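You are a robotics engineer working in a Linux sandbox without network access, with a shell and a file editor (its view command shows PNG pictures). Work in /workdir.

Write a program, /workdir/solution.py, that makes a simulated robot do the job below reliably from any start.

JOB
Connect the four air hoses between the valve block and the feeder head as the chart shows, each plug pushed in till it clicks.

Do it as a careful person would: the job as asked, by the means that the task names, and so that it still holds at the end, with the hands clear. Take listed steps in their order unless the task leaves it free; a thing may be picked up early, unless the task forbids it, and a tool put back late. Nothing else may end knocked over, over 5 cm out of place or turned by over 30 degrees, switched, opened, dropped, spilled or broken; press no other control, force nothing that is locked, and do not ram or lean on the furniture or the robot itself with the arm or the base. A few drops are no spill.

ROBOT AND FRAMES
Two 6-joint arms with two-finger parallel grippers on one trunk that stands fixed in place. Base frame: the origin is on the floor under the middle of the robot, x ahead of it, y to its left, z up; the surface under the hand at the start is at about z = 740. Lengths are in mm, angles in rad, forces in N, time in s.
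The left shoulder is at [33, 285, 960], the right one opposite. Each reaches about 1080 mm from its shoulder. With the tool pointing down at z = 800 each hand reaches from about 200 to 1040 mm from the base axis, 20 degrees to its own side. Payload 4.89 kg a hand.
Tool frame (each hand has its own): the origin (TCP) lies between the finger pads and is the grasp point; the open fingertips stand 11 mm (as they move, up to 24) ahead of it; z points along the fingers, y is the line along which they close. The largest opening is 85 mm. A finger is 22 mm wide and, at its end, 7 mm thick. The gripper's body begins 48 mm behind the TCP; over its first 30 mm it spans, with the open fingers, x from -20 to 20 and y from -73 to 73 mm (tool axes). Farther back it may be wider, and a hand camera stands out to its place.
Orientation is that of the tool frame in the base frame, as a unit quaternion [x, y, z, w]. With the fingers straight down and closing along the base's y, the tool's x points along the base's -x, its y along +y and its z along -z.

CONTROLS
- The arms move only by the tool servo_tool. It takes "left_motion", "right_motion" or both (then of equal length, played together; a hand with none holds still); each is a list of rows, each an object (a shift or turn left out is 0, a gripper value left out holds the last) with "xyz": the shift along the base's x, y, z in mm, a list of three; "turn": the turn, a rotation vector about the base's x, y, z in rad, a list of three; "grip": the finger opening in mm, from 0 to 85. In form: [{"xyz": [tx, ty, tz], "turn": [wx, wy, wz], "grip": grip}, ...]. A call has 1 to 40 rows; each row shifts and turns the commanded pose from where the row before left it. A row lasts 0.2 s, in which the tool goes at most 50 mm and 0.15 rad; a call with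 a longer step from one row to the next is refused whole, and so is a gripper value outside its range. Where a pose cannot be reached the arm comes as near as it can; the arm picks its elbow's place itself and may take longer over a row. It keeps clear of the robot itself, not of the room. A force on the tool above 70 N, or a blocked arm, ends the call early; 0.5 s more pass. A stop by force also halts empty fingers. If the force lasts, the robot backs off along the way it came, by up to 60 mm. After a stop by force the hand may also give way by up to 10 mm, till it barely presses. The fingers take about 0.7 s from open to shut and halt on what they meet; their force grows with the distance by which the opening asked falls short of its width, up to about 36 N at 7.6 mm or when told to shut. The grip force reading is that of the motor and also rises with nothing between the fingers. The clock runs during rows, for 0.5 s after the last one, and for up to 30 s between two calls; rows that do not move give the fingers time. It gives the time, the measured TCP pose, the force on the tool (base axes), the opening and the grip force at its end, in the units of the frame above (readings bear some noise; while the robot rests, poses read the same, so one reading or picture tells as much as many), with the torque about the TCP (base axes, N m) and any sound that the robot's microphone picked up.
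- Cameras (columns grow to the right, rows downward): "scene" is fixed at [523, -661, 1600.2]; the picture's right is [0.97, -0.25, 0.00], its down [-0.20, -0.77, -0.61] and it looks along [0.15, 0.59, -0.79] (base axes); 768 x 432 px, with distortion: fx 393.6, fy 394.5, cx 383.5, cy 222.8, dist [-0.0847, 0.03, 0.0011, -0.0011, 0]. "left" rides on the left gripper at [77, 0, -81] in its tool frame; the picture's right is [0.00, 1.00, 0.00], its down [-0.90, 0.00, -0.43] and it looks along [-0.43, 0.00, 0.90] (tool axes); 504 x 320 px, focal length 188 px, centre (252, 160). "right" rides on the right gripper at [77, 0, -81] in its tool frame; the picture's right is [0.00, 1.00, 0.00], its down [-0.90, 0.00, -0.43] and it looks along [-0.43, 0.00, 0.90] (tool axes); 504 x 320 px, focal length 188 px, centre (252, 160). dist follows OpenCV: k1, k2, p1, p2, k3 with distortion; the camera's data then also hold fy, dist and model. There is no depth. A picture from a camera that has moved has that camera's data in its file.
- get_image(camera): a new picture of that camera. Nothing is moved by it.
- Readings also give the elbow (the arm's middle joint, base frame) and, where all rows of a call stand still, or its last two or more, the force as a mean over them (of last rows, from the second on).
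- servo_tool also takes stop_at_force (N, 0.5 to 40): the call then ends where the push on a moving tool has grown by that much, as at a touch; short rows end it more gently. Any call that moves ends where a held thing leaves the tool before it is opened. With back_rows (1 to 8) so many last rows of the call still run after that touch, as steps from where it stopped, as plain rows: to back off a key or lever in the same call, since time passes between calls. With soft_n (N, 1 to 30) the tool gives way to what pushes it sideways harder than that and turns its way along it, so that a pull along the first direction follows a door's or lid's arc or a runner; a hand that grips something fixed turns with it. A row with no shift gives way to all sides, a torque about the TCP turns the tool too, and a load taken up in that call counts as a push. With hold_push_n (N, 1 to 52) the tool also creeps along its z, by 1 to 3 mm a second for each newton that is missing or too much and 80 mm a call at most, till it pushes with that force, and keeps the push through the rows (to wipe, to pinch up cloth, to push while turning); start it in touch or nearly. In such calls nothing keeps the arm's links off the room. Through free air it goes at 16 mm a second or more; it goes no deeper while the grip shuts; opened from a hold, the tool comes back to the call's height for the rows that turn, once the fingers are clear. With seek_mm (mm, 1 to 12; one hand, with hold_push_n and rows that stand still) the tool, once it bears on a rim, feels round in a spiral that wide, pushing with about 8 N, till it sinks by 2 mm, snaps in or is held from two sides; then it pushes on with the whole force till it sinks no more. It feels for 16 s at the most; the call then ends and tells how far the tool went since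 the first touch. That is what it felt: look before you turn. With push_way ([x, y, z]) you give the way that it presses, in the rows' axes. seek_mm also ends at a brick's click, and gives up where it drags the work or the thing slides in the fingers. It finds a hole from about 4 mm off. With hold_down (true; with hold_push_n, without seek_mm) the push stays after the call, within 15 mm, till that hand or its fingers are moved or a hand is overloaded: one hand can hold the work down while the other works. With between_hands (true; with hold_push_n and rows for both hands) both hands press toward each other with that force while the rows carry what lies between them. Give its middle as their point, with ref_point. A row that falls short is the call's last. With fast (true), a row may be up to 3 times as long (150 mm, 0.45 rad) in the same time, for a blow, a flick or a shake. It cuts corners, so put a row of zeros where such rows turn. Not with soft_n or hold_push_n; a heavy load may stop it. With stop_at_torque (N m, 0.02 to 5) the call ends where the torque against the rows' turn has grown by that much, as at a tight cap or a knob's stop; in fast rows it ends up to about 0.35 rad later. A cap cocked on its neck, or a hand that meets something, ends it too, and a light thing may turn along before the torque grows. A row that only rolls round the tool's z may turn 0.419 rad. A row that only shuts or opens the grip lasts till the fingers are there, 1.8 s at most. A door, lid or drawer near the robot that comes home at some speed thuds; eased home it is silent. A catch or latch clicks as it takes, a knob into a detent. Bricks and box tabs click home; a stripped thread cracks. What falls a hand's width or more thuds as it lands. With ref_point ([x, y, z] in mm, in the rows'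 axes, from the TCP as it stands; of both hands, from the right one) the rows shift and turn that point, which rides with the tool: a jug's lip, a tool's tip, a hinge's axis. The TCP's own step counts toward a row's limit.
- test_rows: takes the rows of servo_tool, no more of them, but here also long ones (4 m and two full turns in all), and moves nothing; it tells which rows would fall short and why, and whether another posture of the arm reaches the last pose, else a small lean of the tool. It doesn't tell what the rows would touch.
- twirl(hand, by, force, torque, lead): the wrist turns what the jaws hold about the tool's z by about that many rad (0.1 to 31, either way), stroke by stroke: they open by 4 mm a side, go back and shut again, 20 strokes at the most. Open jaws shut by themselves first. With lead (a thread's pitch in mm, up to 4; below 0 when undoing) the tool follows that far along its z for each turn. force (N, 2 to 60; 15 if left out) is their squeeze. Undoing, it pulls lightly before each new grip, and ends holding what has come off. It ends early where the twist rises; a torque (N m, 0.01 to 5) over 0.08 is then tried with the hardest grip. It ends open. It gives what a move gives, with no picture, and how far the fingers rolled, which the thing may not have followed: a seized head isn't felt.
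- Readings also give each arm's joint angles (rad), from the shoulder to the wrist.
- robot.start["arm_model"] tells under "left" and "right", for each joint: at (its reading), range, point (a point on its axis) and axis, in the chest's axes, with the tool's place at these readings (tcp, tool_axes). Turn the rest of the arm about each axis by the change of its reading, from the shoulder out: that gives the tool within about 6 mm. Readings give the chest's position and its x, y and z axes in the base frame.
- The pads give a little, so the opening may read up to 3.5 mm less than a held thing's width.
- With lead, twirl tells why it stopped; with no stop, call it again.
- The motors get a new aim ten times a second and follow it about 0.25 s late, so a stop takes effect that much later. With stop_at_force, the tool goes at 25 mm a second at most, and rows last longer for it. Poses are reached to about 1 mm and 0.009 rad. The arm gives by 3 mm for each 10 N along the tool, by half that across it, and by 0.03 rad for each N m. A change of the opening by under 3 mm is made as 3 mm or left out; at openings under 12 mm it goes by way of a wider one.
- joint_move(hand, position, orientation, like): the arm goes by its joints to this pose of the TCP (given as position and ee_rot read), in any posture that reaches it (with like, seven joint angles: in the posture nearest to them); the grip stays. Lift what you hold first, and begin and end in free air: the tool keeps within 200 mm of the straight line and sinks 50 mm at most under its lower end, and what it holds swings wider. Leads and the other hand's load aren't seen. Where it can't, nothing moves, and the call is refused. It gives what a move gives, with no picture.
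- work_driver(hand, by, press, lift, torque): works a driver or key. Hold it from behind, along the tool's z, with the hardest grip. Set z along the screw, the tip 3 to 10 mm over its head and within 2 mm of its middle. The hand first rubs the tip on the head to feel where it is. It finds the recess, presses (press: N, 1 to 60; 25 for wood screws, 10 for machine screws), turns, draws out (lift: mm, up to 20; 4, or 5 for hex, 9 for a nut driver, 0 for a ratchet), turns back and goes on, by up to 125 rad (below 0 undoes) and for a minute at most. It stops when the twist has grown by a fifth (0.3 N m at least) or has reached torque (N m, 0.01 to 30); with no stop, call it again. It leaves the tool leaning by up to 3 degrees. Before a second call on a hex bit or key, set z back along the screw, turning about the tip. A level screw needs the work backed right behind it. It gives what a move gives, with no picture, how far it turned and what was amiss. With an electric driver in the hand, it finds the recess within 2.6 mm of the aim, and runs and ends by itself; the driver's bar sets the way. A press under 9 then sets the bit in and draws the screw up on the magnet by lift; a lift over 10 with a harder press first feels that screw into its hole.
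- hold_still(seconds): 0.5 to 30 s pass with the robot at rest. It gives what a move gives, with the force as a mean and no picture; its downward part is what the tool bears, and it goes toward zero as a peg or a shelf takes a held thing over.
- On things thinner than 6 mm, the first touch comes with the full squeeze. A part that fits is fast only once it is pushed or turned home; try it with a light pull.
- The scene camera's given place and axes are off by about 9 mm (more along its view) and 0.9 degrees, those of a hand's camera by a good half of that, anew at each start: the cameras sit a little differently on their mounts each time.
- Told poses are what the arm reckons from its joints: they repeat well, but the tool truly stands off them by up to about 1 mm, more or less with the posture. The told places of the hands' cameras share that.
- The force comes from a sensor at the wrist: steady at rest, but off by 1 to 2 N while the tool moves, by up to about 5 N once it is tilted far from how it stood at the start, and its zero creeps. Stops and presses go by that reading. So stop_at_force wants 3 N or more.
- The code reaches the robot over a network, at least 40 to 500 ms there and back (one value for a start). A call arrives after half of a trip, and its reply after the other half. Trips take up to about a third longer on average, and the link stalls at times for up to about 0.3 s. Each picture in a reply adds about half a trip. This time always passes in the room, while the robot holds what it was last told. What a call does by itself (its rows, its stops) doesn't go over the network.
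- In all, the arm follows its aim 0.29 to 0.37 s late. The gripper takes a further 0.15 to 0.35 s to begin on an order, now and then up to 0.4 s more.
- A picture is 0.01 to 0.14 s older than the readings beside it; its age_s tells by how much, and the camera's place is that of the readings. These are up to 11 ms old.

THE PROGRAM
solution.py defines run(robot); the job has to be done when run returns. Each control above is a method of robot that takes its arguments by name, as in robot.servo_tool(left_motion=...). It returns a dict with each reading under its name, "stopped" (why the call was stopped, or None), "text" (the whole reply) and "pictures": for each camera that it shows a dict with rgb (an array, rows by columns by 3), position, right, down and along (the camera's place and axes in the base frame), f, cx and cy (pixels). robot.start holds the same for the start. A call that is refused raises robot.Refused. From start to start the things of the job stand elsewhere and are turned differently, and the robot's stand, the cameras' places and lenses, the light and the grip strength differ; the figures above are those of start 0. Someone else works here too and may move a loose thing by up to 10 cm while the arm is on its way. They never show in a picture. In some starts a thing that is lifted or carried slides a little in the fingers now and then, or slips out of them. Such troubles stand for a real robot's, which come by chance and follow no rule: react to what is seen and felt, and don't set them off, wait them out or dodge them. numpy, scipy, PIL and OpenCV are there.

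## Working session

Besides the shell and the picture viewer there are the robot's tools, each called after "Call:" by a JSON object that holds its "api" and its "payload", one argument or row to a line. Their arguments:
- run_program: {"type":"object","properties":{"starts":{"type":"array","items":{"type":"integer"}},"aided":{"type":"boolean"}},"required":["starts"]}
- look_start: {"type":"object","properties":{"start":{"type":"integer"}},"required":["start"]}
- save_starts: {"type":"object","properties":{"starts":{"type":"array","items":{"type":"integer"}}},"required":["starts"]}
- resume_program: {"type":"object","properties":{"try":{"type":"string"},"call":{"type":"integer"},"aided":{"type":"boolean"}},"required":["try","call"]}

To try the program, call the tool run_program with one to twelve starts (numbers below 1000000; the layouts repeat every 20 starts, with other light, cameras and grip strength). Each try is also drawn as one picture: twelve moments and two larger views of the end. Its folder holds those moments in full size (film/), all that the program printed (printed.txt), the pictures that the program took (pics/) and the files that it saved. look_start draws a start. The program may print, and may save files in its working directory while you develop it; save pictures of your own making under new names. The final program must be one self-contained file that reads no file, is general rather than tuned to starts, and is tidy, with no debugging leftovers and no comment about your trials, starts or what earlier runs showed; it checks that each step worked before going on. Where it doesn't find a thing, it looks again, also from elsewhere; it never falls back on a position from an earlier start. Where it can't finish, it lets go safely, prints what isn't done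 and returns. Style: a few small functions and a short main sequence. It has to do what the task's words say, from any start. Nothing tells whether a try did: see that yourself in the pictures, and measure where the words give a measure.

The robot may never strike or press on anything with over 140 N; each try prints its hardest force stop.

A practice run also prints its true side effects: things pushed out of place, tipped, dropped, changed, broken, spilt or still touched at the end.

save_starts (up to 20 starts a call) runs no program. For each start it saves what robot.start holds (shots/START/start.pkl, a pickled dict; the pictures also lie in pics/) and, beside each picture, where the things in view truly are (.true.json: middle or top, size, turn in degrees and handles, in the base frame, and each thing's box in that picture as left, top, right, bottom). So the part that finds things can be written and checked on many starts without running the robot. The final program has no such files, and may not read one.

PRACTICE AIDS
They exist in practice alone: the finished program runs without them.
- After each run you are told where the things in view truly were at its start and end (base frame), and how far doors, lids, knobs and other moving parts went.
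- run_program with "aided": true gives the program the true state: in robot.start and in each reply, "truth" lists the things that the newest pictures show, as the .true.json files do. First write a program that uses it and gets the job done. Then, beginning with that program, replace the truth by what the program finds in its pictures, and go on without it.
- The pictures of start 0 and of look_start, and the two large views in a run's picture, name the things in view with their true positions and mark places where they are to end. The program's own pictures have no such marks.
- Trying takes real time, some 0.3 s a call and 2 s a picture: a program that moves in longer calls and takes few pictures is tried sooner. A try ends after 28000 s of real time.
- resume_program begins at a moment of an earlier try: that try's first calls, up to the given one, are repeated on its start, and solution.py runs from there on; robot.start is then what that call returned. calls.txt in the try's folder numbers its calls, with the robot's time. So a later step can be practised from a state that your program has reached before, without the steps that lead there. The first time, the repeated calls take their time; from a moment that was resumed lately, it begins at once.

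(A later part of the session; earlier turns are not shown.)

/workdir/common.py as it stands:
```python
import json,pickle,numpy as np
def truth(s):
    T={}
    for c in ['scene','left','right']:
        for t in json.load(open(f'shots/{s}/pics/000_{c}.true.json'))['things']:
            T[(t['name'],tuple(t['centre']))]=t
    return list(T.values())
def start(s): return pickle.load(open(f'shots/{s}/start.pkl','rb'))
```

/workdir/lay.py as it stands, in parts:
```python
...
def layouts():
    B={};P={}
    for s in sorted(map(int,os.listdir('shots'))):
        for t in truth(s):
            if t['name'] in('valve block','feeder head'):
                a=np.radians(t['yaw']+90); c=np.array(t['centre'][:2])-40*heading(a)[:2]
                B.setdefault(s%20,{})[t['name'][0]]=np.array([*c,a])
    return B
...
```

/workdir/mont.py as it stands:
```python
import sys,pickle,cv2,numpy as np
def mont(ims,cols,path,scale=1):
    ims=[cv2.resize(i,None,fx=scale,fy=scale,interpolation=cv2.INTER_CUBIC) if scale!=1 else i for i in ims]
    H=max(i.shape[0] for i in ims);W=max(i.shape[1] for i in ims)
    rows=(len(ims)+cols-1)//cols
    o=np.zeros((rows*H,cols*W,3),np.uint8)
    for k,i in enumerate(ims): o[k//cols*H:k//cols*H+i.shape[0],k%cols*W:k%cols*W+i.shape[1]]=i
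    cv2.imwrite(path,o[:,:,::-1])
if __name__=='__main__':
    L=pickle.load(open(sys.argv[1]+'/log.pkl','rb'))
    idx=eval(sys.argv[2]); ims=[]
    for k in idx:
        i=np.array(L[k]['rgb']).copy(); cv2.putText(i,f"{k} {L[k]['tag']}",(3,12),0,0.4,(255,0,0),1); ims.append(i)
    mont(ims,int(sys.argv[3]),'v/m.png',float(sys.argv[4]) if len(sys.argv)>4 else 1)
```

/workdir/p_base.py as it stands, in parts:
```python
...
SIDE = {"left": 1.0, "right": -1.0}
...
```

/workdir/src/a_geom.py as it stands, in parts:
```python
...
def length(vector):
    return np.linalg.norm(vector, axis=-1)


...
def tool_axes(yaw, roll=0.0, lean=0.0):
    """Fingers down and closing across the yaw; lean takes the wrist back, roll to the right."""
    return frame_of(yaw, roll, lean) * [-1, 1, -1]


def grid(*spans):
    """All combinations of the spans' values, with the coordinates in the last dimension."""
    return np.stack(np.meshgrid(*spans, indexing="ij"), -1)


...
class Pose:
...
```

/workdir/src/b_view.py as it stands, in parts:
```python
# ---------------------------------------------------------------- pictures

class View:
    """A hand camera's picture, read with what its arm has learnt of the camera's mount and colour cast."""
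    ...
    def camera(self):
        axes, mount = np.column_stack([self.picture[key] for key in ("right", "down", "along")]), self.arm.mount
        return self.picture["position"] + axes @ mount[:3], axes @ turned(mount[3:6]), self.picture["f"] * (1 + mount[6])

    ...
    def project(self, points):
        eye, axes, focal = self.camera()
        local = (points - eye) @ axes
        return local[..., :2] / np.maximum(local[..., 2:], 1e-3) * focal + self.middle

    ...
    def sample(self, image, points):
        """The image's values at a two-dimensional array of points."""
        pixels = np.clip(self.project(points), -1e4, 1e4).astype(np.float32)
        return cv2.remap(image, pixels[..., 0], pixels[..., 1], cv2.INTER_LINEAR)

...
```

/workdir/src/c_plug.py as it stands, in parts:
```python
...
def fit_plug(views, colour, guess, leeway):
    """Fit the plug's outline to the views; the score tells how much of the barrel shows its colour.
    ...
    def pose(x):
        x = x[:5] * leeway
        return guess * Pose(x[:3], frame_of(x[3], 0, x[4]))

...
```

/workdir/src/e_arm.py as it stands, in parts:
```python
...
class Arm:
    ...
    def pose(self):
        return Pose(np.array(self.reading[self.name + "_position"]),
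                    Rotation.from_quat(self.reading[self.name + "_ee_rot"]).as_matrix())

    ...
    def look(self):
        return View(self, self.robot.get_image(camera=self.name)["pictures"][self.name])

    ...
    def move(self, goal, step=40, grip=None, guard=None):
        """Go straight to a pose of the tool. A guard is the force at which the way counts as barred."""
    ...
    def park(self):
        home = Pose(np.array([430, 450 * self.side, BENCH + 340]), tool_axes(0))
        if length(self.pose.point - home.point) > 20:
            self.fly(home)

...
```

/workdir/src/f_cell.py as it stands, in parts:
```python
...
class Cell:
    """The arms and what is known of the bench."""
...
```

View /workdir/runs/011_start1/film.png

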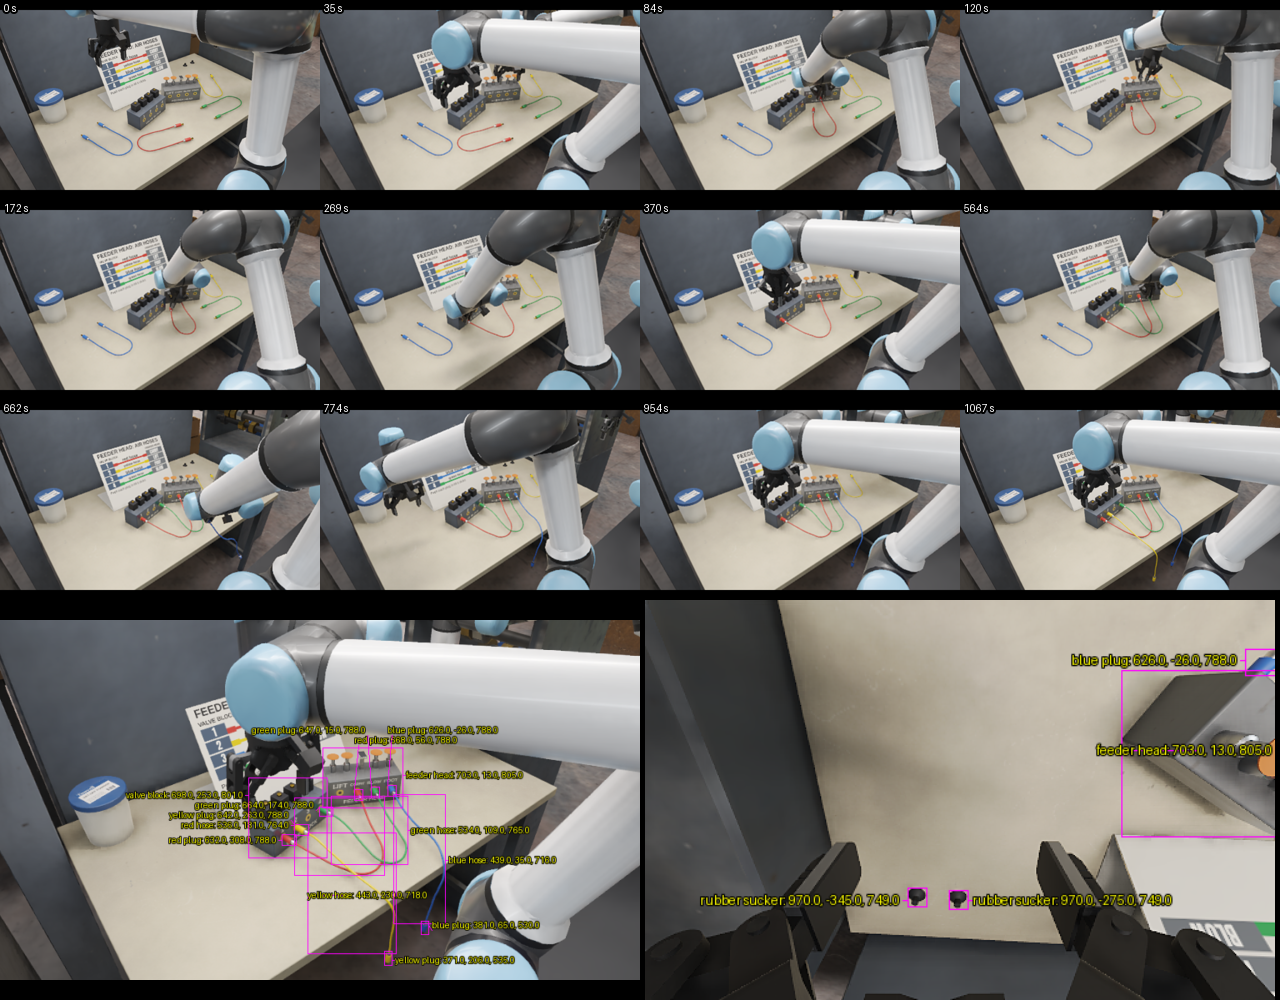

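```bash
cd /workdir && cat > tr.py <<'E'
import sys,re
# compact trace: tr.py run_dir from to
L=open(sys.argv[1]+'/trace.txt').read().split('\n'); a=int(sys.argv[2]) if len(sys.argv)>2 else 0; b=int(sys.argv[3]) if len(sys.argv)>3 else 99999
for l in L:
    m=re.match(r'\s*(\d+)\s+[\d.]+ (.*)',l)
    if not m: print(l[:150]); continue
    n=int(m[1]); t=m[2]
    if not a<=n<=b or 'changed by as much' in t or re.match(r'\s*(take_aim|start_plug|see_plug_in ->|pick_up  P)',t) or ('track' in t and 'True' in t): continue
    if t.strip().startswith('push'):
        s=t.strip()[5:].split(' | '); s=[x for x in s if not re.match(r'-\d',x)]
        t='  push '+' '.join(re.sub(r',[-\d.]+,[-\d.]+:',':',x).replace('-0,','0,').replace(',-0',',0') for x in s)
    t=re.sub(r'; the commanded pose.*','',t)
    print(n,t[:330])
E
python3 tr.py runs/011_start1 327 700 | awk '!s[substr($0,5)]++' | head -60; tail -n 40 runs/011_start1/calls.txt | cut -c1-200 | head -3; ls -la --time-style=full-iso runs/011_start1 | head -12; ls -l --time-style=full-iso solution.py
```

```text
327  press_home  green@4{'braced': True}
334    fit [v44 v45] P(659.6,173.8,788.5 y12.3 p-2.1 s0.86) moved[-0.11, 0.83, 0.73] err[-0.86, 0.5, 0.47] dy0.3 truepitch-1
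348   push 8.4:0,0,0 8.5:4,0,0 8.4:8,-1,1 8.5:12,-1,0 9.1:14,-1,0snap 9.2:0,0,-1
360  fit [v46 v47] P(604.3,-11.7,747.2 y-21.6 p3.5 s0.83) moved[-1.77, 0.59, -0.24] err[-0.53, 0.21, -0.81] dy-0.6 truepitch0
364   fit [v46 v47 v48] P(603.9,-11.9,747.4 y-21.1 p2.1 s0.82) moved[-0.34, -0.27, 0.29] err[-0.86, -0.05, -0.53] dy-0.1 truepitch0
368   touch_down -> -0.05
369  pick_up -> G(left [-22.0, 0.0, 15.0] o26 True w14.8)
369  bring_to  left green@BLOW False
375   track B(666.4,31.4,787.5 y-26.6) [v49] False n=3
375   relocate  left B(666.4,31.4,787.5 y-26.6)
382   fit [v52] P(595.5,42.2,799.5 y-26.8 p3.8 s0.85) moved[0.29, 0.32, 0.02] err[-0.22, -0.1, 0.48] dy0.2 truepitch0
393   push 0.4:0,0,0 1.5:2,1,1 2.2:5,2,4 2.2:9,2,6 2.2:17,1,11 0.1:0,0,0
412   push 0.5:0,0,0 2.0:0,0,0 3.2:2,-1,0 3.6:4,0,-1 5.1:5,0,0 6.1:5,0,0 7.7:5,-1,0 8.1:8,1,0 9.2:11,0,2 10.0:14,0,1 10.0:17,0,1 10.1:23,2,2 10.2:-2,-1,-4
415  press_home  green@BLOW{'braced': False}
421    fit [v53 v54] P(639.8,19.0,789.8 y-26.1 p-2.7 s0.86) moved[-2.06, 0.16, 1.94] err[-2.24, -0.08, 0.59] dy0.9 truepitch-2
432   push 6.4:0,0,0 6.5:6,-1,1 6.5:10,0,1 6.5:13,1,1 8.4:14,1,0 10.8:13,0,0snap 10.8:-3,-1,0
435 connect  [blue@3 blue@FOOT]
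440  fit [v55 v56] P(730.1,557.5,746.1 y18.5 p2.5 s0.84) moved[-0.85, -0.29, -1.34] err[0.51, 0.11, -0.96] dy-0.5 truepitch0
440  fit [v55 v56] P(762.6,462.5,745.7 y19.4 p2.8 s0.79) moved[-0.68, -1.33, -1.69] err[1.0, 0.01, -1.34] dy0.4 truepitch0
443   fit [v55 v56 v57] P(762.4,462.7,746.1 y18.9 p0.4 s0.80) moved[-0.16, 0.17, 0.35] err[0.88, 0.19, -0.95] dy-0.1 truepitch0
447   touch_down -> 0.05
448  pick_up -> G(left [19.0, 0.0, 15.0] o26 True w14.8)
448  bring_to  left blue@FOOT True
454   track B(666.1,31.5,787.8 y-26.4) [v58] False n=3
454   relocate  left B(666.1,31.5,787.8 y-26.4)
461   fit [v61] P(572.9,1.0,799.9 y-26.2 p5.4 s0.87) moved[-1.06, -0.17, -0.05] err[-0.68, -0.45, 0.07] dy-0.2 truepitch2
470   push 0.5:2,0,0 0.6:6,1,0 0.6:10,0,0 0.5:0,0,0
489   push 0.2:0,0,1 2.4:0,0,0 3.5:2,0,0 4.5:3,0,0 5.6:5,1,1 7.1:5,0,1 7.7:5,-1,1 8.5:7,0,1 8.6:12,0,0 8.6:16,1,1 12.1:11,0,-1 13.9:10,1,0snap 13.9:1,-2,-3
531    . right [662.6, -279.3, 945.6] F[0.8, -0.1, -0.8] w85.2 the right forearm leant on something, up to 57 N stops so far: 1 stopped in row 6 (right hand): the arm was blocked (forearm on something outside)
531  let_go 
532    . right [628.2, -284.5, 963.1] F[0.7, -0.9, -0.6] w85.2 the right forearm leant on something, up to 36 N hardest press of base, trunk or arm so far: 34 N stops so far: 2 stopped in row 3 (right hand): the arm was blocked (forearm on something outside); the
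533    . right [429.2, -449.9, 1079.3] F[0.6, 0.7, -0.6] w85.2 hardest press of base, trunk or arm so far: 34 N stops so far: 2
534    . left [740.4, 607.0, 946.2] F[0.3, 0.2, 0.3] w84.8 hardest press of base, trunk or arm so far: 34 N stops so far: 2
536    . left [739.8, 507.5, 944.1] F[0.0, 0.5, 0.1] w84.8 hardest press of base, trunk or arm so far: 34 N stops so far: 2
538    . left [762.1, 626.2, 946.1] F[-0.1, 0.5, -0.2] w84.8 hardest press of base, trunk or arm so far: 34 N stops so far: 2
540    . left [762.7, 525.8, 945.0] F[0.1, 0.8, 0.1] w84.8 hardest press of base, trunk or arm so far: 34 N stops so far: 2
542    . left [660.5, 538.5, 945.3] F[-0.2, 0.5, 0.3] w84.8 hardest press of base, trunk or arm so far: 34 N stops so far: 2
544    . left [660.2, 439.1, 944.6] F[-0.2, 1.0, -0.1] w84.8 hardest press of base, trunk or arm so far: 34 N stops so far: 2
546    . left [511.2, 686.5, 943.9] F[0.1, 0.2, 0.0] w84.8 hardest press of base, trunk or arm so far: 34 N stops so far: 2
548    . left [510.2, 587.5, 945.5] F[-0.3, 0.5, 0.2] w84.8 hardest press of base, trunk or arm so far: 34 N stops so far: 2
550    . left [514.7, 462.1, 944.6] F[-0.1, 0.9, 0.2] w84.8 hardest press of base, trunk or arm so far: 34 N stops so far: 2
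552    . left [514.0, 361.8, 945.0] F[0.4, 0.8, -0.1] w84.8 hardest press of base, trunk or arm so far: 34 N stops so far: 2
554    . left [571.7, 228.2, 945.1] F[-0.1, 0.8, 0.3] w84.8 hardest press of base, trunk or arm so far: 34 N stops so far: 2
556    . left [572.2, 130.2, 945.0] F[0.0, 0.6, 0.0] w84.8 hardest press of base, trunk or arm so far: 34 N stops so far: 2
558    . left [595.9, 166.1, 945.3] F[-0.4, -0.1, 0.1] w84.8 hardest press of base, trunk or arm so far: 34 N stops so far: 2
560    . left [596.2, 66.8, 945.2] F[0.4, 0.4, 0.1] w84.8 hardest press of base, trunk or arm so far: 34 N stops so far: 2
562    . left [429.8, 449.8, 1080.2] F[-0.1, 0.1, 0.6] w84.8 hardest press of base, trunk or arm so far: 34 N stops so far: 2
563    . right [488.1, -147.6, 945.5] F[0.1, 0.3, 0.0] w85.2 hardest press of base, trunk or arm so far: 34 N stops so far: 2
565    . right [487.8, -48.0, 945.0] F[0.8, -0.2, -0.6] w85.2 hardest press of base, trunk or arm so far: 34 N stops so far: 2
567    . right [613.6, -255.4, 945.3] F[0.3, 0.8, -1.1] w85.2 hardest press of base, trunk or arm so far: 34 N stops so far: 2
569    . right [612.8, -154.7, 945.0] F[0.7, -0.2, 0.0] w85.2 hardest press of base, trunk or arm so far: 34 N stops so far: 2
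571    . right [661.9, -278.1, 945.2] F[0.7, -0.3, -1.0] w85.2 the right forearm leant on something, up to 52 N hardest press of base, trunk or arm so far: 34 N stops so far: 3 stopped in row 6 (right hand): the arm was blocked (forearm on something outside); the
572    . right [638.6, -294.9, 958.8] F[0.8, -0.1, -0.6] w85.2 the right forearm leant on something, up to 27 N hardest press of base, trunk or arm so far: 34 N stops so far: 4 stopped in row 3 (right hand): the arm was blocked
573    . right [625.4, -299.1, 964.1] F[0.8, 0.0, -0.5] w85.2 the right forearm leant on something, up to 38 N hardest press of base, trunk or arm so far: 36 N stops so far: 5 stopped in row 3 (right hand): the arm was blocked
574    . right [616.1, -304.7, 968.2] F[0.8, -0.1, -0.7] w85.2 the right forearm leant on something, up to 54 N hardest press of base, trunk or arm so far: 36 N stops so far: 6 stopped in row 3 (right hand): the arm was blocked
575    . right [429.9, -450.3, 1079.4] F[0.8, 0.5, -1.0] w85.2 the right forearm leant on something, up to 11 N hardest press of base, trunk or arm so far: 36 N stops so far: 6
576    . left [740.1, 607.1, 945.1] F[-0.1, 0.6, 0.2] w84.8 hardest press of base, trunk or arm so far: 36 N stops so far: 6
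578    . left [739.7, 508.1, 945.5] F[0.3, 0.6, -0.1] w84.8 hardest press of base, trunk or arm so far: 36 N stops so far: 6
580    . left [763.0, 626.0, 944.6] F[0.5, 0.3, -0.1] w84.8 hardest press of base, trunk or arm so far: 36 N stops so far: 6
582    . left [762.1, 525.0, 945.5] F[0.2, 1.0, 0.3] w84.8 hardest press of base, trunk or arm so far: 36 N stops so far: 6
732 1010.6 s servo_tool
733 1011.6 s servo_tool
734 1012.5 s servo_tool
total 77660
drwxr-xr-x  4 agent agent     4096 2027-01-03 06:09:12.194090150 +0000 .
drwxr-xr-x 14 agent agent     4096 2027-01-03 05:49:52.126041220 +0000 ..
-rw-r--r--  1 agent agent   307896 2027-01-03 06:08:55.217320764 +0000 cal.pkl
-rw-r--r--  1 agent agent    17434 1970-01-01 00:00:00.000000000 +0000 calls.txt
drwxr-xr-x  2 agent agent     4096 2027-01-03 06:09:11.866090136 +0000 film
-rw-r--r--  1 agent agent  1395830 1970-01-01 00:00:00.000000000 +0000 film.png
-rw-r--r--  1 agent agent 77665803 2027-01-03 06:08:55.210089433 +0000 log.pkl
drwxr-xr-x  2 agent agent    12288 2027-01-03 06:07:38.007974830 +0000 pics
-rw-r--r--  1 agent agent     5479 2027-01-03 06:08:55.122089430 +0000 printed.txt
-rw-r--r--  1 agent agent    46862 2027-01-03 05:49:52.133473647 +0000 solution.py
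-rw-r--r--  1 agent agent    42232 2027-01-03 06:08:55.125226008 +0000 trace.txt
-rw-r--r-- 1 agent agent 46862 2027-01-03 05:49:25.502040097 +0000 solution.py
```

```bash
cd /workdir && python3 - <<'E'
from common import *
from mont import mont
import cv2
ims=[]
for s in (1,9,2,3):
    st=start(s); p=st['pictures']['scene']; im=np.array(p['rgb']).copy(); cv2.putText(im,str(s),(5,25),0,.9,(255,0,0),2); ims.append(im)
    print(s,np.round(p['position']),np.round(p['along'],2))
mont(ims,2,'v/m.png')
for s in range(20):
    print(s,[(t['name'][:6],t['centre'][:2]) for t in truth(s) if not any(k in t['name'] for k in('plug','hose','valve','feeder'))], np.round(start(s)['pictures']['scene']['position']))
E
grep -n "forearm" runs/011_start1/trace.txt | awk '{print $2,$4,$5,$6,$7,$8}' | tail -n +7 | head -12
```

```text
1 [ -30.  742. 1477.] [ 0.63 -0.5  -0.6 ]
9 [-188.  694. 1273.] [ 0.77 -0.53 -0.34]
2 [ 170. -940. 1160.] [ 0.37  0.87 -0.34]
3 [ 458. -738. 1472.] [ 0.18  0.72 -0.67]
0 [] [ 523. -661. 1600.]
1 [] [ -30.  742. 1477.]
2 [] [ 170. -940. 1160.]
3 [] [ 458. -738. 1472.]
4 [] [ 138. -851. 1098.]
5 [] [ -39. -534. 1201.]
6 [] [  72. -572. 1303.]
7 [] [ 180.  816. 1204.]
8 [] [-138.  644. 1235.]
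9 [] [-188.  694. 1273.]
10 [] [ 252. -789. 1144.]
11 [] [  90. -686. 1215.]
12 [] [  87. -709. 1187.]
13 [] [ 156. -563. 1421.]
14 [] [ 286.  -61. 1850.]
15 [] [  78.  733. 1257.]
16 [] [ 252. -859. 1151.]
17 [] [  24.  729. 1281.]
18 [] [ 339.  -98. 1829.]
19 [] [ 260.  855. 1178.]
575 . right [429.9, -450.3, 1079.4]
613 . right [661.8, -278.7, 945.2]
614 . right [639.0, -295.3, 958.3]
615 . right [631.4, -297.2, 961.8]
616 . right [617.4, -303.6, 967.2]
617 . right [611.2, -308.7, 969.8]
618 . right [429.9, -450.1, 1078.5]
656 . right [662.1, -278.7, 943.8]
657 . right [637.2, -295.7, 958.0]
658 . right [618.2, -290.5, 965.3]
697 . right [662.0, -279.1, 945.0]
756 . right [741.9, -269.5, 944.9]
```

View /workdir/v/m.png

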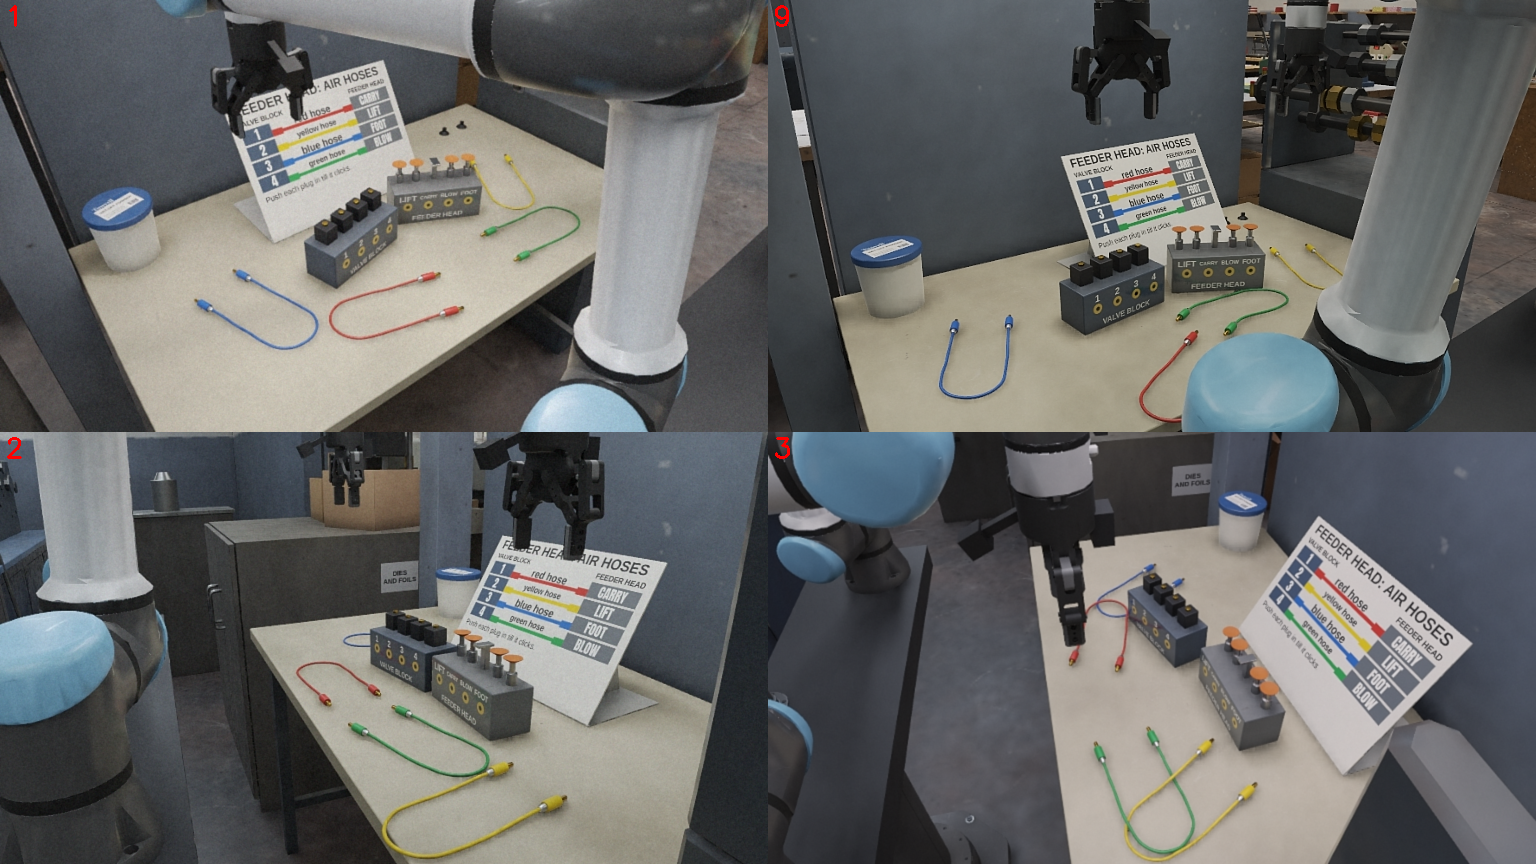

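```bash
cd /workdir && cat > exp8.py <<'E'
def _run(robot):
    cell=Cell(robot); L,R=cell.arms
    L.park()
    for x,y,z,yaw,lean in ((480,-150,1150,-90,65),(780,-150,1150,-90,65),(630,-150,980,-90,65),(560,-100,1100,-60,30)):
        R.move(Pose(np.array([x,y,z],float),tool_axes(yaw*DEG,0,lean*DEG))); R.look()
        print(R.reading['right_elbow'],R.reading['right_joint angles'])
    R.move(Pose(np.array([480,-200,1150.]),tool_axes(0)))
    for x,y,z,yaw,lean in ((480,250,1150,90,65),(700,250,1150,90,65)):
        L.move(Pose(np.array([x,y,z],float),tool_axes(yaw*DEG,0,lean*DEG))); L.look()
E
cat src/[a-z]_*.py exp8.py > solution.py
```

```text
(no output)
```

Call:
{"api": "run_program", "payload": {
  "starts": [1],
  "aided": true
}}

```text
start 1: the program ran to its end; ended at 11 s after 5 calls; force stops 0; side effects: none; picture: runs/012_start1/film.png
truly, at the start (base frame, mm): red hose middle [525.0, 312.0, 743.0]; red plug middle [534.0, 174.0, 747.0], turned 163.0 degrees; red plug middle [439.0, 204.0, 747.0], turned 163.0 degrees; yellow hose middle [658.0, -195.0, 743.0]; yellow plug middle [795.0, -211.0, 747.0], turned -118.0 degrees; yellow plug middle [748.0, -299.0, 747.0], turned -118.0 degrees; blue hose middle [627.0, 469.0, 743.0]; blue plug middle [732.0, 558.0, 747.0], turned -71.0 degrees; blue plug middle [764.0, 463.0, 747.0], turned -71.0 degrees; green hose middle [503.0, -151.0, 743.0]; green plug middle [462.0, -20.0, 747.0], turned -4.0 degrees; green plug middle [561.0, -26.0, 747.0], turned -4.0 degrees; feeder head middle [703.0, 13.0, 805.0], turned -117.0 degrees; valve block middle [683.0, 250.0, 801.0], turned -75.0 degrees
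truly, at the end (base frame, mm): red hose middle [525.0, 312.0, 743.0]; red plug middle [534.0, 174.0, 747.0], turned 163.0 degrees; red plug middle [439.0, 204.0, 747.0], turned 163.0 degrees; yellow hose middle [658.0, -195.0, 743.0]; yellow plug middle [795.0, -211.0, 747.0], turned -118.0 degrees; yellow plug middle [748.0, -299.0, 747.0], turned -118.0 degrees; blue hose middle [627.0, 469.0, 743.0]; blue plug middle [732.0, 558.0, 747.0], turned -71.0 degrees; blue plug middle [764.0, 463.0, 747.0], turned -71.0 degrees; green hose middle [503.0, -151.0, 743.0]; green plug middle [462.0, -20.0, 747.0], turned -4.0 degrees; green plug middle [561.0, -26.0, 747.0], turned -4.0 degrees; feeder head middle [703.0, 13.0, 805.0], turned -117.0 degrees; valve block middle [683.0, 250.0, 801.0], turned -75.0 degrees
[196.0, -307.0, 1345.9] [0.653, 0.429, 0.0, 1.182, 0.696, 2.379, 2.637]
Traceback (most recent call last):
  File "solution.py", line 999, in run
    try: _run(_Proxy(robot))
         ~~~~^^^^^^^^^^^^^^^
  File "solution.py", line 1007, in _run
    R.move(Pose(np.array([x,y,z],float),tool_axes(yaw*DEG,0,lean*DEG))); R.look()
    ~~~~~~^^^^^^^^^^^^^^^^^^^^^^^^^^^^^^^^^^^^^^^^^^^^^^^^^^^^^^^^^^^^^
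  File "solution.py", line 463, in move
    raise Setback(f"the {self.name} hand fell short of its goal")
<run_path>.Setback: the right hand fell short of its goal
```

```bash
cd /workdir && python3 - <<'E'
from common import *
from mont import mont
import cv2
L=pickle.load(open('runs/012_start1/log.pkl','rb'))
ims=[cv2.resize(np.array(L[0]['rgb'])[::-1,::-1].copy(),None,fx=1.35,fy=1.35)]
for s in (8,15,19):
    st=start(s); p=st['pictures']['scene']; im=np.array(p['rgb']).copy(); cv2.putText(im,str(s),(5,25),0,.9,(255,0,0),2); ims.append(im)
mont([(255*(i/255.)**.7).astype(np.uint8) for i in ims],2,'v/m.png')
E
tail -5 runs/012_start1/trace.txt | cut -c1-100; grep "  \. " runs/012_start1/trace.txt | cut -c1-250
```

```text
    ~~~~~~^^^^^^^^^^^^^^^^^^^^^^^^^^^^^^^^^^^^^^^^^^^^^^^^^^^^^^^^^^^^^
  File "solution.py", line 463, in move
    raise Setback(f"the {self.name} hand fell short of its goal")
<run_path>.Setback: the right hand fell short of its goal
```

View /workdir/v/m.png

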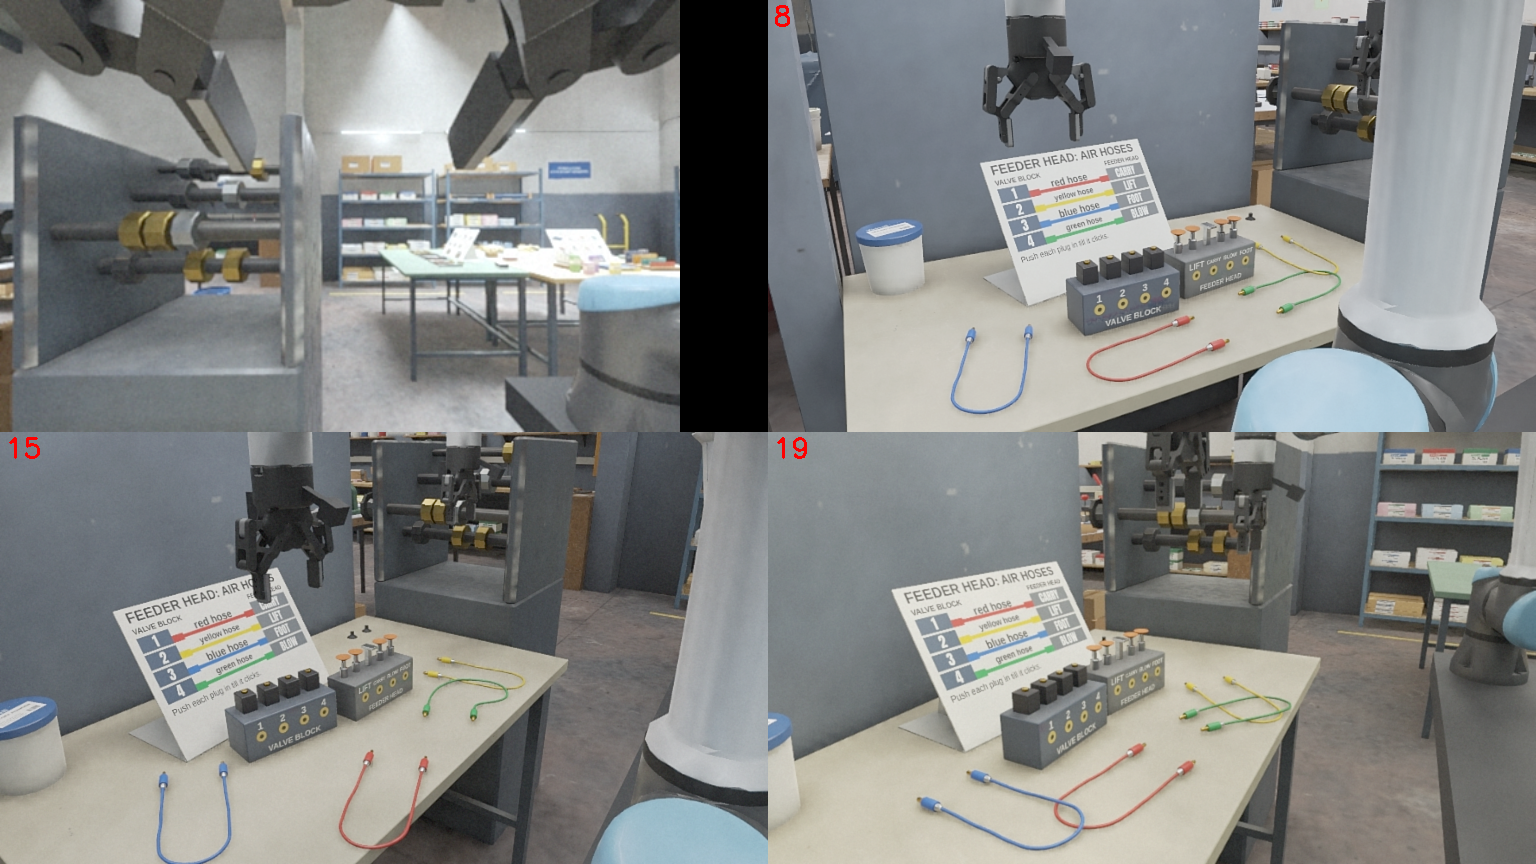

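```bash
cd /workdir && cat > t3.py <<'E'
from common import *
exec(''.join(open(f'src/{n}.py').read() for n in('a_geom','b_view')))
class A: mount=np.zeros(7); cast=np.ones(3)
import os
R={}
for s in sorted(map(int,os.listdir('shots'))):
    st=start(s); xs=np.arange(250,800,2.); ys=np.arange(-800,900,2.)
    G=grid(xs,ys,[740.])[:,:,0]; M=[]
    for h in SIDE:
        v=View(A,st['pictures'][h]); g=v.grey; r,gg,b=np.moveaxis(v.rgb,2,0)
        M.append(v.sample((g>0.62*np.percentile(g,90)).astype(np.float32),G)>.5)
    m=M[0]|M[1]
    def front(y):
        c=cv2.blur(m[:,np.abs(ys-y)<40].mean(1)[:,None],(1,9))[:,0]; return xs[np.argmax(c>0.5)]
    f1,f2=front(250),front(-250); f=(f1+f2)/2
    row=cv2.blur(m[(xs>f+20)&(xs<f+90)].mean(0)[None],(9,1))[0]>0.5
    right=ys[np.argmax(row)]; left=ys[len(ys)-1-np.argmax(row[::-1])]
    R.setdefault(s%20,[]).append((f1,f2,right,left))
from lay import layouts
B=layouts()
for k,v in R.items():
    f1,f2,r,l=np.median(v,0); f=(f1+f2)/2
    Y=[(int(t['centre'][0]-f),int(t['centre'][1]-r),int(t['yaw']+90)) for t in truth(k) if t['name']=='yellow plug']
    print(k,[tuple(map(int,x)) for x in v],'faces-front',[int(b[0]-f) for b in B[k].values()],'feeder-right',int(B[k]['f'][1]-r),'yellow',Y)
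# rewinder corners
def ray(p,uv):
    K=np.array([[p['f'],0,p['cx']],[0,p.get('fy',p['f']),p['cy']],[0,0,1]]); n=cv2.undistortPoints(np.float64([[uv]]),K,np.array(p.get('dist',[0]*5),float))[0,0]
    d=n[0]*np.array(p['right'])+n[1]*np.array(p['down'])+np.array(p['along']); return np.array(p['position'],float),d/length(d)
def off(k): f1,f2,r,l=np.median(R[k],0); return np.array([(f1+f2)/2,r,0])
H=pickle.load(open('runs/012_start1/log.pkl','rb'))[0]; hp=lambda u,v:(504-u/1.35,320-v/1.35)
def tri(obs):
    A_=0;b=0
    for k,p,uv in obs:
        o,d=ray(p,uv); o=o-off(k); P=np.eye(3)-np.outer(d,d); A_=A_+P; b=b+P@o
    return np.linalg.solve(A_,b).round()
S={k:start(k)['pictures']['scene'] for k in(8,15,19)}
print('near plate top',tri([(1,H,hp(292,116)),(15,S[15],(522,9))]),'near plate foot',tri([(1,H,hp(292,366)),(15,S[15],(512,171)),(19,S[19],(1243-768,170))]))
print('far plate top',tri([(1,H,hp(28,117)),(15,S[15],(380,11)),(8,S[8],(1283-768,26))]),'far foot',tri([(1,H,hp(28,367)),(15,S[15],(383,142)),(8,S[8],(1281-768,165))]))
print('brass',tri([(1,H,hp(148,230)),(15,S[15],(433,78)),(8,S[8],(1337-768,97)),(19,S[19],(1171-768,84))]))
E
python3 t3.py
```

```text
0 [(482, 346, -706, 48)] faces-front [299, 319] feeder-right 567 yellow [(264, 371, 23), (304, 279, 24)]
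1 [(364, 364, -566, 390)] faces-front [303, 280] feeder-right 597 yellow [(431, 355, -28), (384, 267, -28)]
2 [(378, 382, -672, 528)] faces-front [211, 235] feeder-right 475 yellow [(198, 293, 8), (212, 194, 8)]
3 [(432, 432, -628, 584), (434, 382, -702, 566), (444, 436, -800, 574)] faces-front [231, 309] feeder-right 557 yellow [(259, 479, 34), (299, 373, 30)]
4 [(382, 308, -354, 618)] faces-front [349, 312] feeder-right 257 yellow [(461, 54, -28), (413, -33, -30)]
5 [(476, 268, -452, -250), (478, 478, -474, 722), (440, 364, -596, 258)] faces-front [327, 310] feeder-right 491 yellow [(345, 259, 35), (403, 178, 36)]
6 [(534, 534, -520, 674), (528, 536, -526, 676), (538, 522, -528, 678)] faces-front [275, 259] feeder-right 507 yellow [(374, 316, 14), (397, 219, 14)]
7 [(382, 380, -574, 622)] faces-front [280, 271] feeder-right 504 yellow [(262, 295, -15), (245, 180, -19)]
8 [(478, 388, -688, 726), (408, 326, -644, 264), (482, 478, -474, 724)] faces-front [238, 286] feeder-right 658 yellow [(442, 437, -2), (437, 338, -2)]
9 [(326, 328, -532, 680)] faces-front [272, 284] feeder-right 511 yellow [(350, 259, -21), (313, 166, -21)]
10 [(428, 428, -578, 612), (436, 432, -570, 620)] faces-front [191, 303] feeder-right 488 yellow [(314, 338, -27), (285, 259, -21)]
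11 [(426, 426, -586, 624), (432, 460, -574, 624)] faces-front [258, 239] feeder-right 506 yellow [(406, 381, -23), (365, 288, -27)]
12 [(478, 478, -636, 558)] faces-front [227, 256] feeder-right 488 yellow [(221, 318, 32), (274, 234, 32)]
13 [(476, 312, -502, -496), (474, 474, -584, 610), (482, 480, -654, 628)] faces-front [306] feeder-right 489 yellow [(286, 326, 3), (292, 226, 3)]
14 [(488, 488, -670, 576)] faces-front [218, 191] feeder-right 526 yellow [(313, 378, 33), (367, 294, 33)]
15 [(434, 438, -584, 622)] faces-front [278, 236] feeder-right 507 yellow [(234, 319, 11), (253, 221, 11)]
16 [(436, 436, -800, 564)] faces-front [215, 278] feeder-right 661 yellow [(178, 471, 5), (186, 371, 5)]
17 [(374, 378, -530, 684)] faces-front [262, 285] feeder-right 487 yellow [(317, 294, -5), (309, 194, -5)]
18 [(380, 334, -800, 636), (378, 376, -574, 632), (384, 386, -592, 618)] faces-front [275, 298] feeder-right 493 yellow [(337, 345, -20), (304, 251, -20)]
19 [(426, 318, -568, 300)] faces-front [358, 361] feeder-right 476 yellow [(285, 366, -38), (220, 288, -38)]
near plate top [ 184.   79. 1281.] near plate foot [203.  84. 876.]
far plate top [ 512.  239. 1256.] far foot [473. 266. 933.]
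brass [ 375.  211. 1105.]
```

```bash
cd /workdir && cat > dl.py <<'E'
import pickle,glob,sys,re
exec(''.join(open(f).read() for f in sorted(glob.glob('/workdir/src/[a-y]_*.py'))))
from mont import mont
np.set_printoptions(precision=1,suppress=True,linewidth=170)
class FA:
    def __init__(s,n,m,c): s.name=n; s.mount=m; s.cast=c
def load(run):
    L=pickle.load(open(run+'/log.pkl','rb')); C=pickle.load(open(run+'/cal.pkl','rb'))
    A={h:FA(h,*C['cal'][h]) if C['cal'] else FA(h,np.zeros(7),np.ones(3)) for h in SIDE}
    class VV:
        def __getitem__(s,k): return View(A[L[k]['cam']],L[k])
    return L,VV(),C
def toolpose(l):
    h=l['cam']; return Pose(np.array(l['last'][h+'_position']),Rotation.from_quat(l['last'][h+'_ee_rot']).as_matrix())
def show(run,idx,cols=3,scale=1):
    L=pickle.load(open(run+'/log.pkl','rb')); ims=[]
    for k in idx:
        i=np.array(L[k]['rgb']).copy(); cv2.putText(i,f"v{k}",(3,14),0,0.5,(255,0,255),1); ims.append(i)
    mont(ims,cols,'/workdir/v/m.png',scale)
if __name__=='__main__': show(sys.argv[1],eval(sys.argv[2]),int(sys.argv[3]),float(sys.argv[4]) if len(sys.argv)>4 else 1)
E
cat > t4.py <<'E'
from dl import *
L,V,C=load('runs/011_start1')
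ks=[k for k,l in enumerate(L) if l['cam']=='right' and l['position'][1]<-230]
print([(k,np.round(L[k]['position']).tolist()) for k in ks][:12])
ims=[]
for k in (0,6,ks[0],ks[-1]):
    v=V[k]; G=grid(np.arange(1100,250,-3.),np.arange(800,-800,-3.),[740.])[:,:,0]
    im=v.sample(v.rgb,G).astype(np.uint8).copy()
    for y in range(-700,800,100): cv2.line(im,((800-y)//3,0),((800-y)//3,8),(255,0,0)); cv2.putText(im,str(y//100),((800-y)//3-5,20),0,.35,(255,0,0))
    for x in range(300,1100,100): cv2.line(im,(0,(1100-x)//3),(8,(1100-x)//3),(255,0,0)); cv2.putText(im,str(x//100),(10,(1100-x)//3+3),0,.35,(255,0,0))
    ims.append(im)
mont(ims,2,'v/m.png',1.3)
E
python3 t4.py
```

```text
[(78, [536.0, -256.0, 1026.0]), (96, [536.0, -257.0, 1026.0]), (114, [535.0, -257.0, 1026.0]), (132, [535.0, -257.0, 1025.0]), (150, [536.0, -258.0, 1026.0]), (152, [726.0, -259.0, 1026.0])]
```

View /workdir/v/m.png

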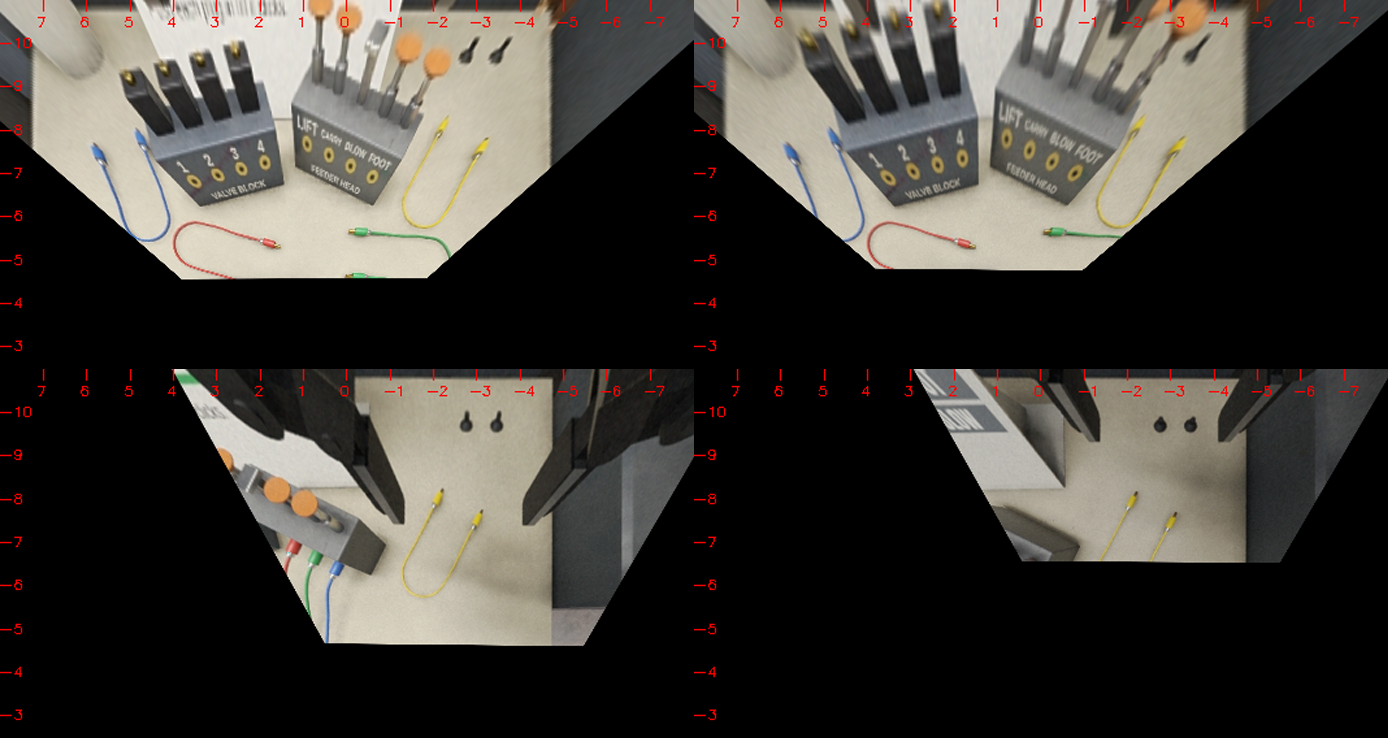

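```bash
cd /workdir && grep -A1 -n "track.*v.*v.*True" runs/011_start1/trace.txt | grep "fit \[v[0-9]*\]" | cut -c18-160; cat > t5.py <<'E'
from dl import *
L,V,C=load('runs/011_start1')
ims=[]
for k,c in((15,'red'),(32,'red'),(41,'green'),(52,'green'),(61,'blue')):
    v=V[k]; g=toolpose(L[k])*Pose(np.array([-2.9,0,20.4]),tool_axes(0,0,LEAN).T)
    q=fit_plug([v],c,g,np.array([3,.3,.25,.01,.05]))
    z=7; r0,c0=160,230
    im=cv2.resize(v.rgb[r0:r0+95,c0:c0+44].clip(0,255).astype(np.uint8),None,fx=z,fy=z,interpolation=cv2.INTER_CUBIC)
    for a,b,r in(BARREL,COLLAR,NOSE):
        for s in(a,b):
            t=np.linspace(0,2*np.pi,28); P=q.at(np.c_[s+0*t,r*np.cos(t),r*np.sin(t)])
            for u in (v.project(P)-[c0,r0]+.5)*z: cv2.circle(im,tuple(map(int,u)),1,(255,255,0),-1)
    ims.append(im)
mont(ims,5,'v/m.png')
E
python3 t5.py
```

```text
fit [v15] P(616.0,82.7,799.2 y-26.8 p3.3 s0.90) moved[0.79, -0.07, 0.06] err[-0.01, 0.62, 0.24] dy0.2 truepitch0
fit [v32] P(559.9,288.6,800.4 y15.1 p3.1 s0.90) moved[-0.55, 0.11, 0.04] err[0.34, 0.13, 0.34] dy0.1 truepitch0
fit [v41] P(595.7,167.3,800.4 y9.5 p3.9 s0.86) moved[1.14, 0.03, 0.06] err[0.31, 0.66, 0.38] dy0.5 truepitch0
 fit [v52] P(595.5,42.2,799.5 y-26.8 p3.8 s0.85) moved[0.29, 0.32, 0.02] err[-0.22, -0.1, 0.48] dy0.2 truepitch0
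 fit [v61] P(572.9,1.0,799.9 y-26.2 p5.4 s0.87) moved[-1.06, -0.17, -0.05] err[-0.68, -0.45, 0.07] dy-0.2 truepitch2
 fit [v158] P(587.2,250.1,799.5 y13.7 p8.8 s0.85) moved[0.46, -0.22, 0.24] err[-0.18, -0.2, 1.69] dy-0.3 truepitch4
```

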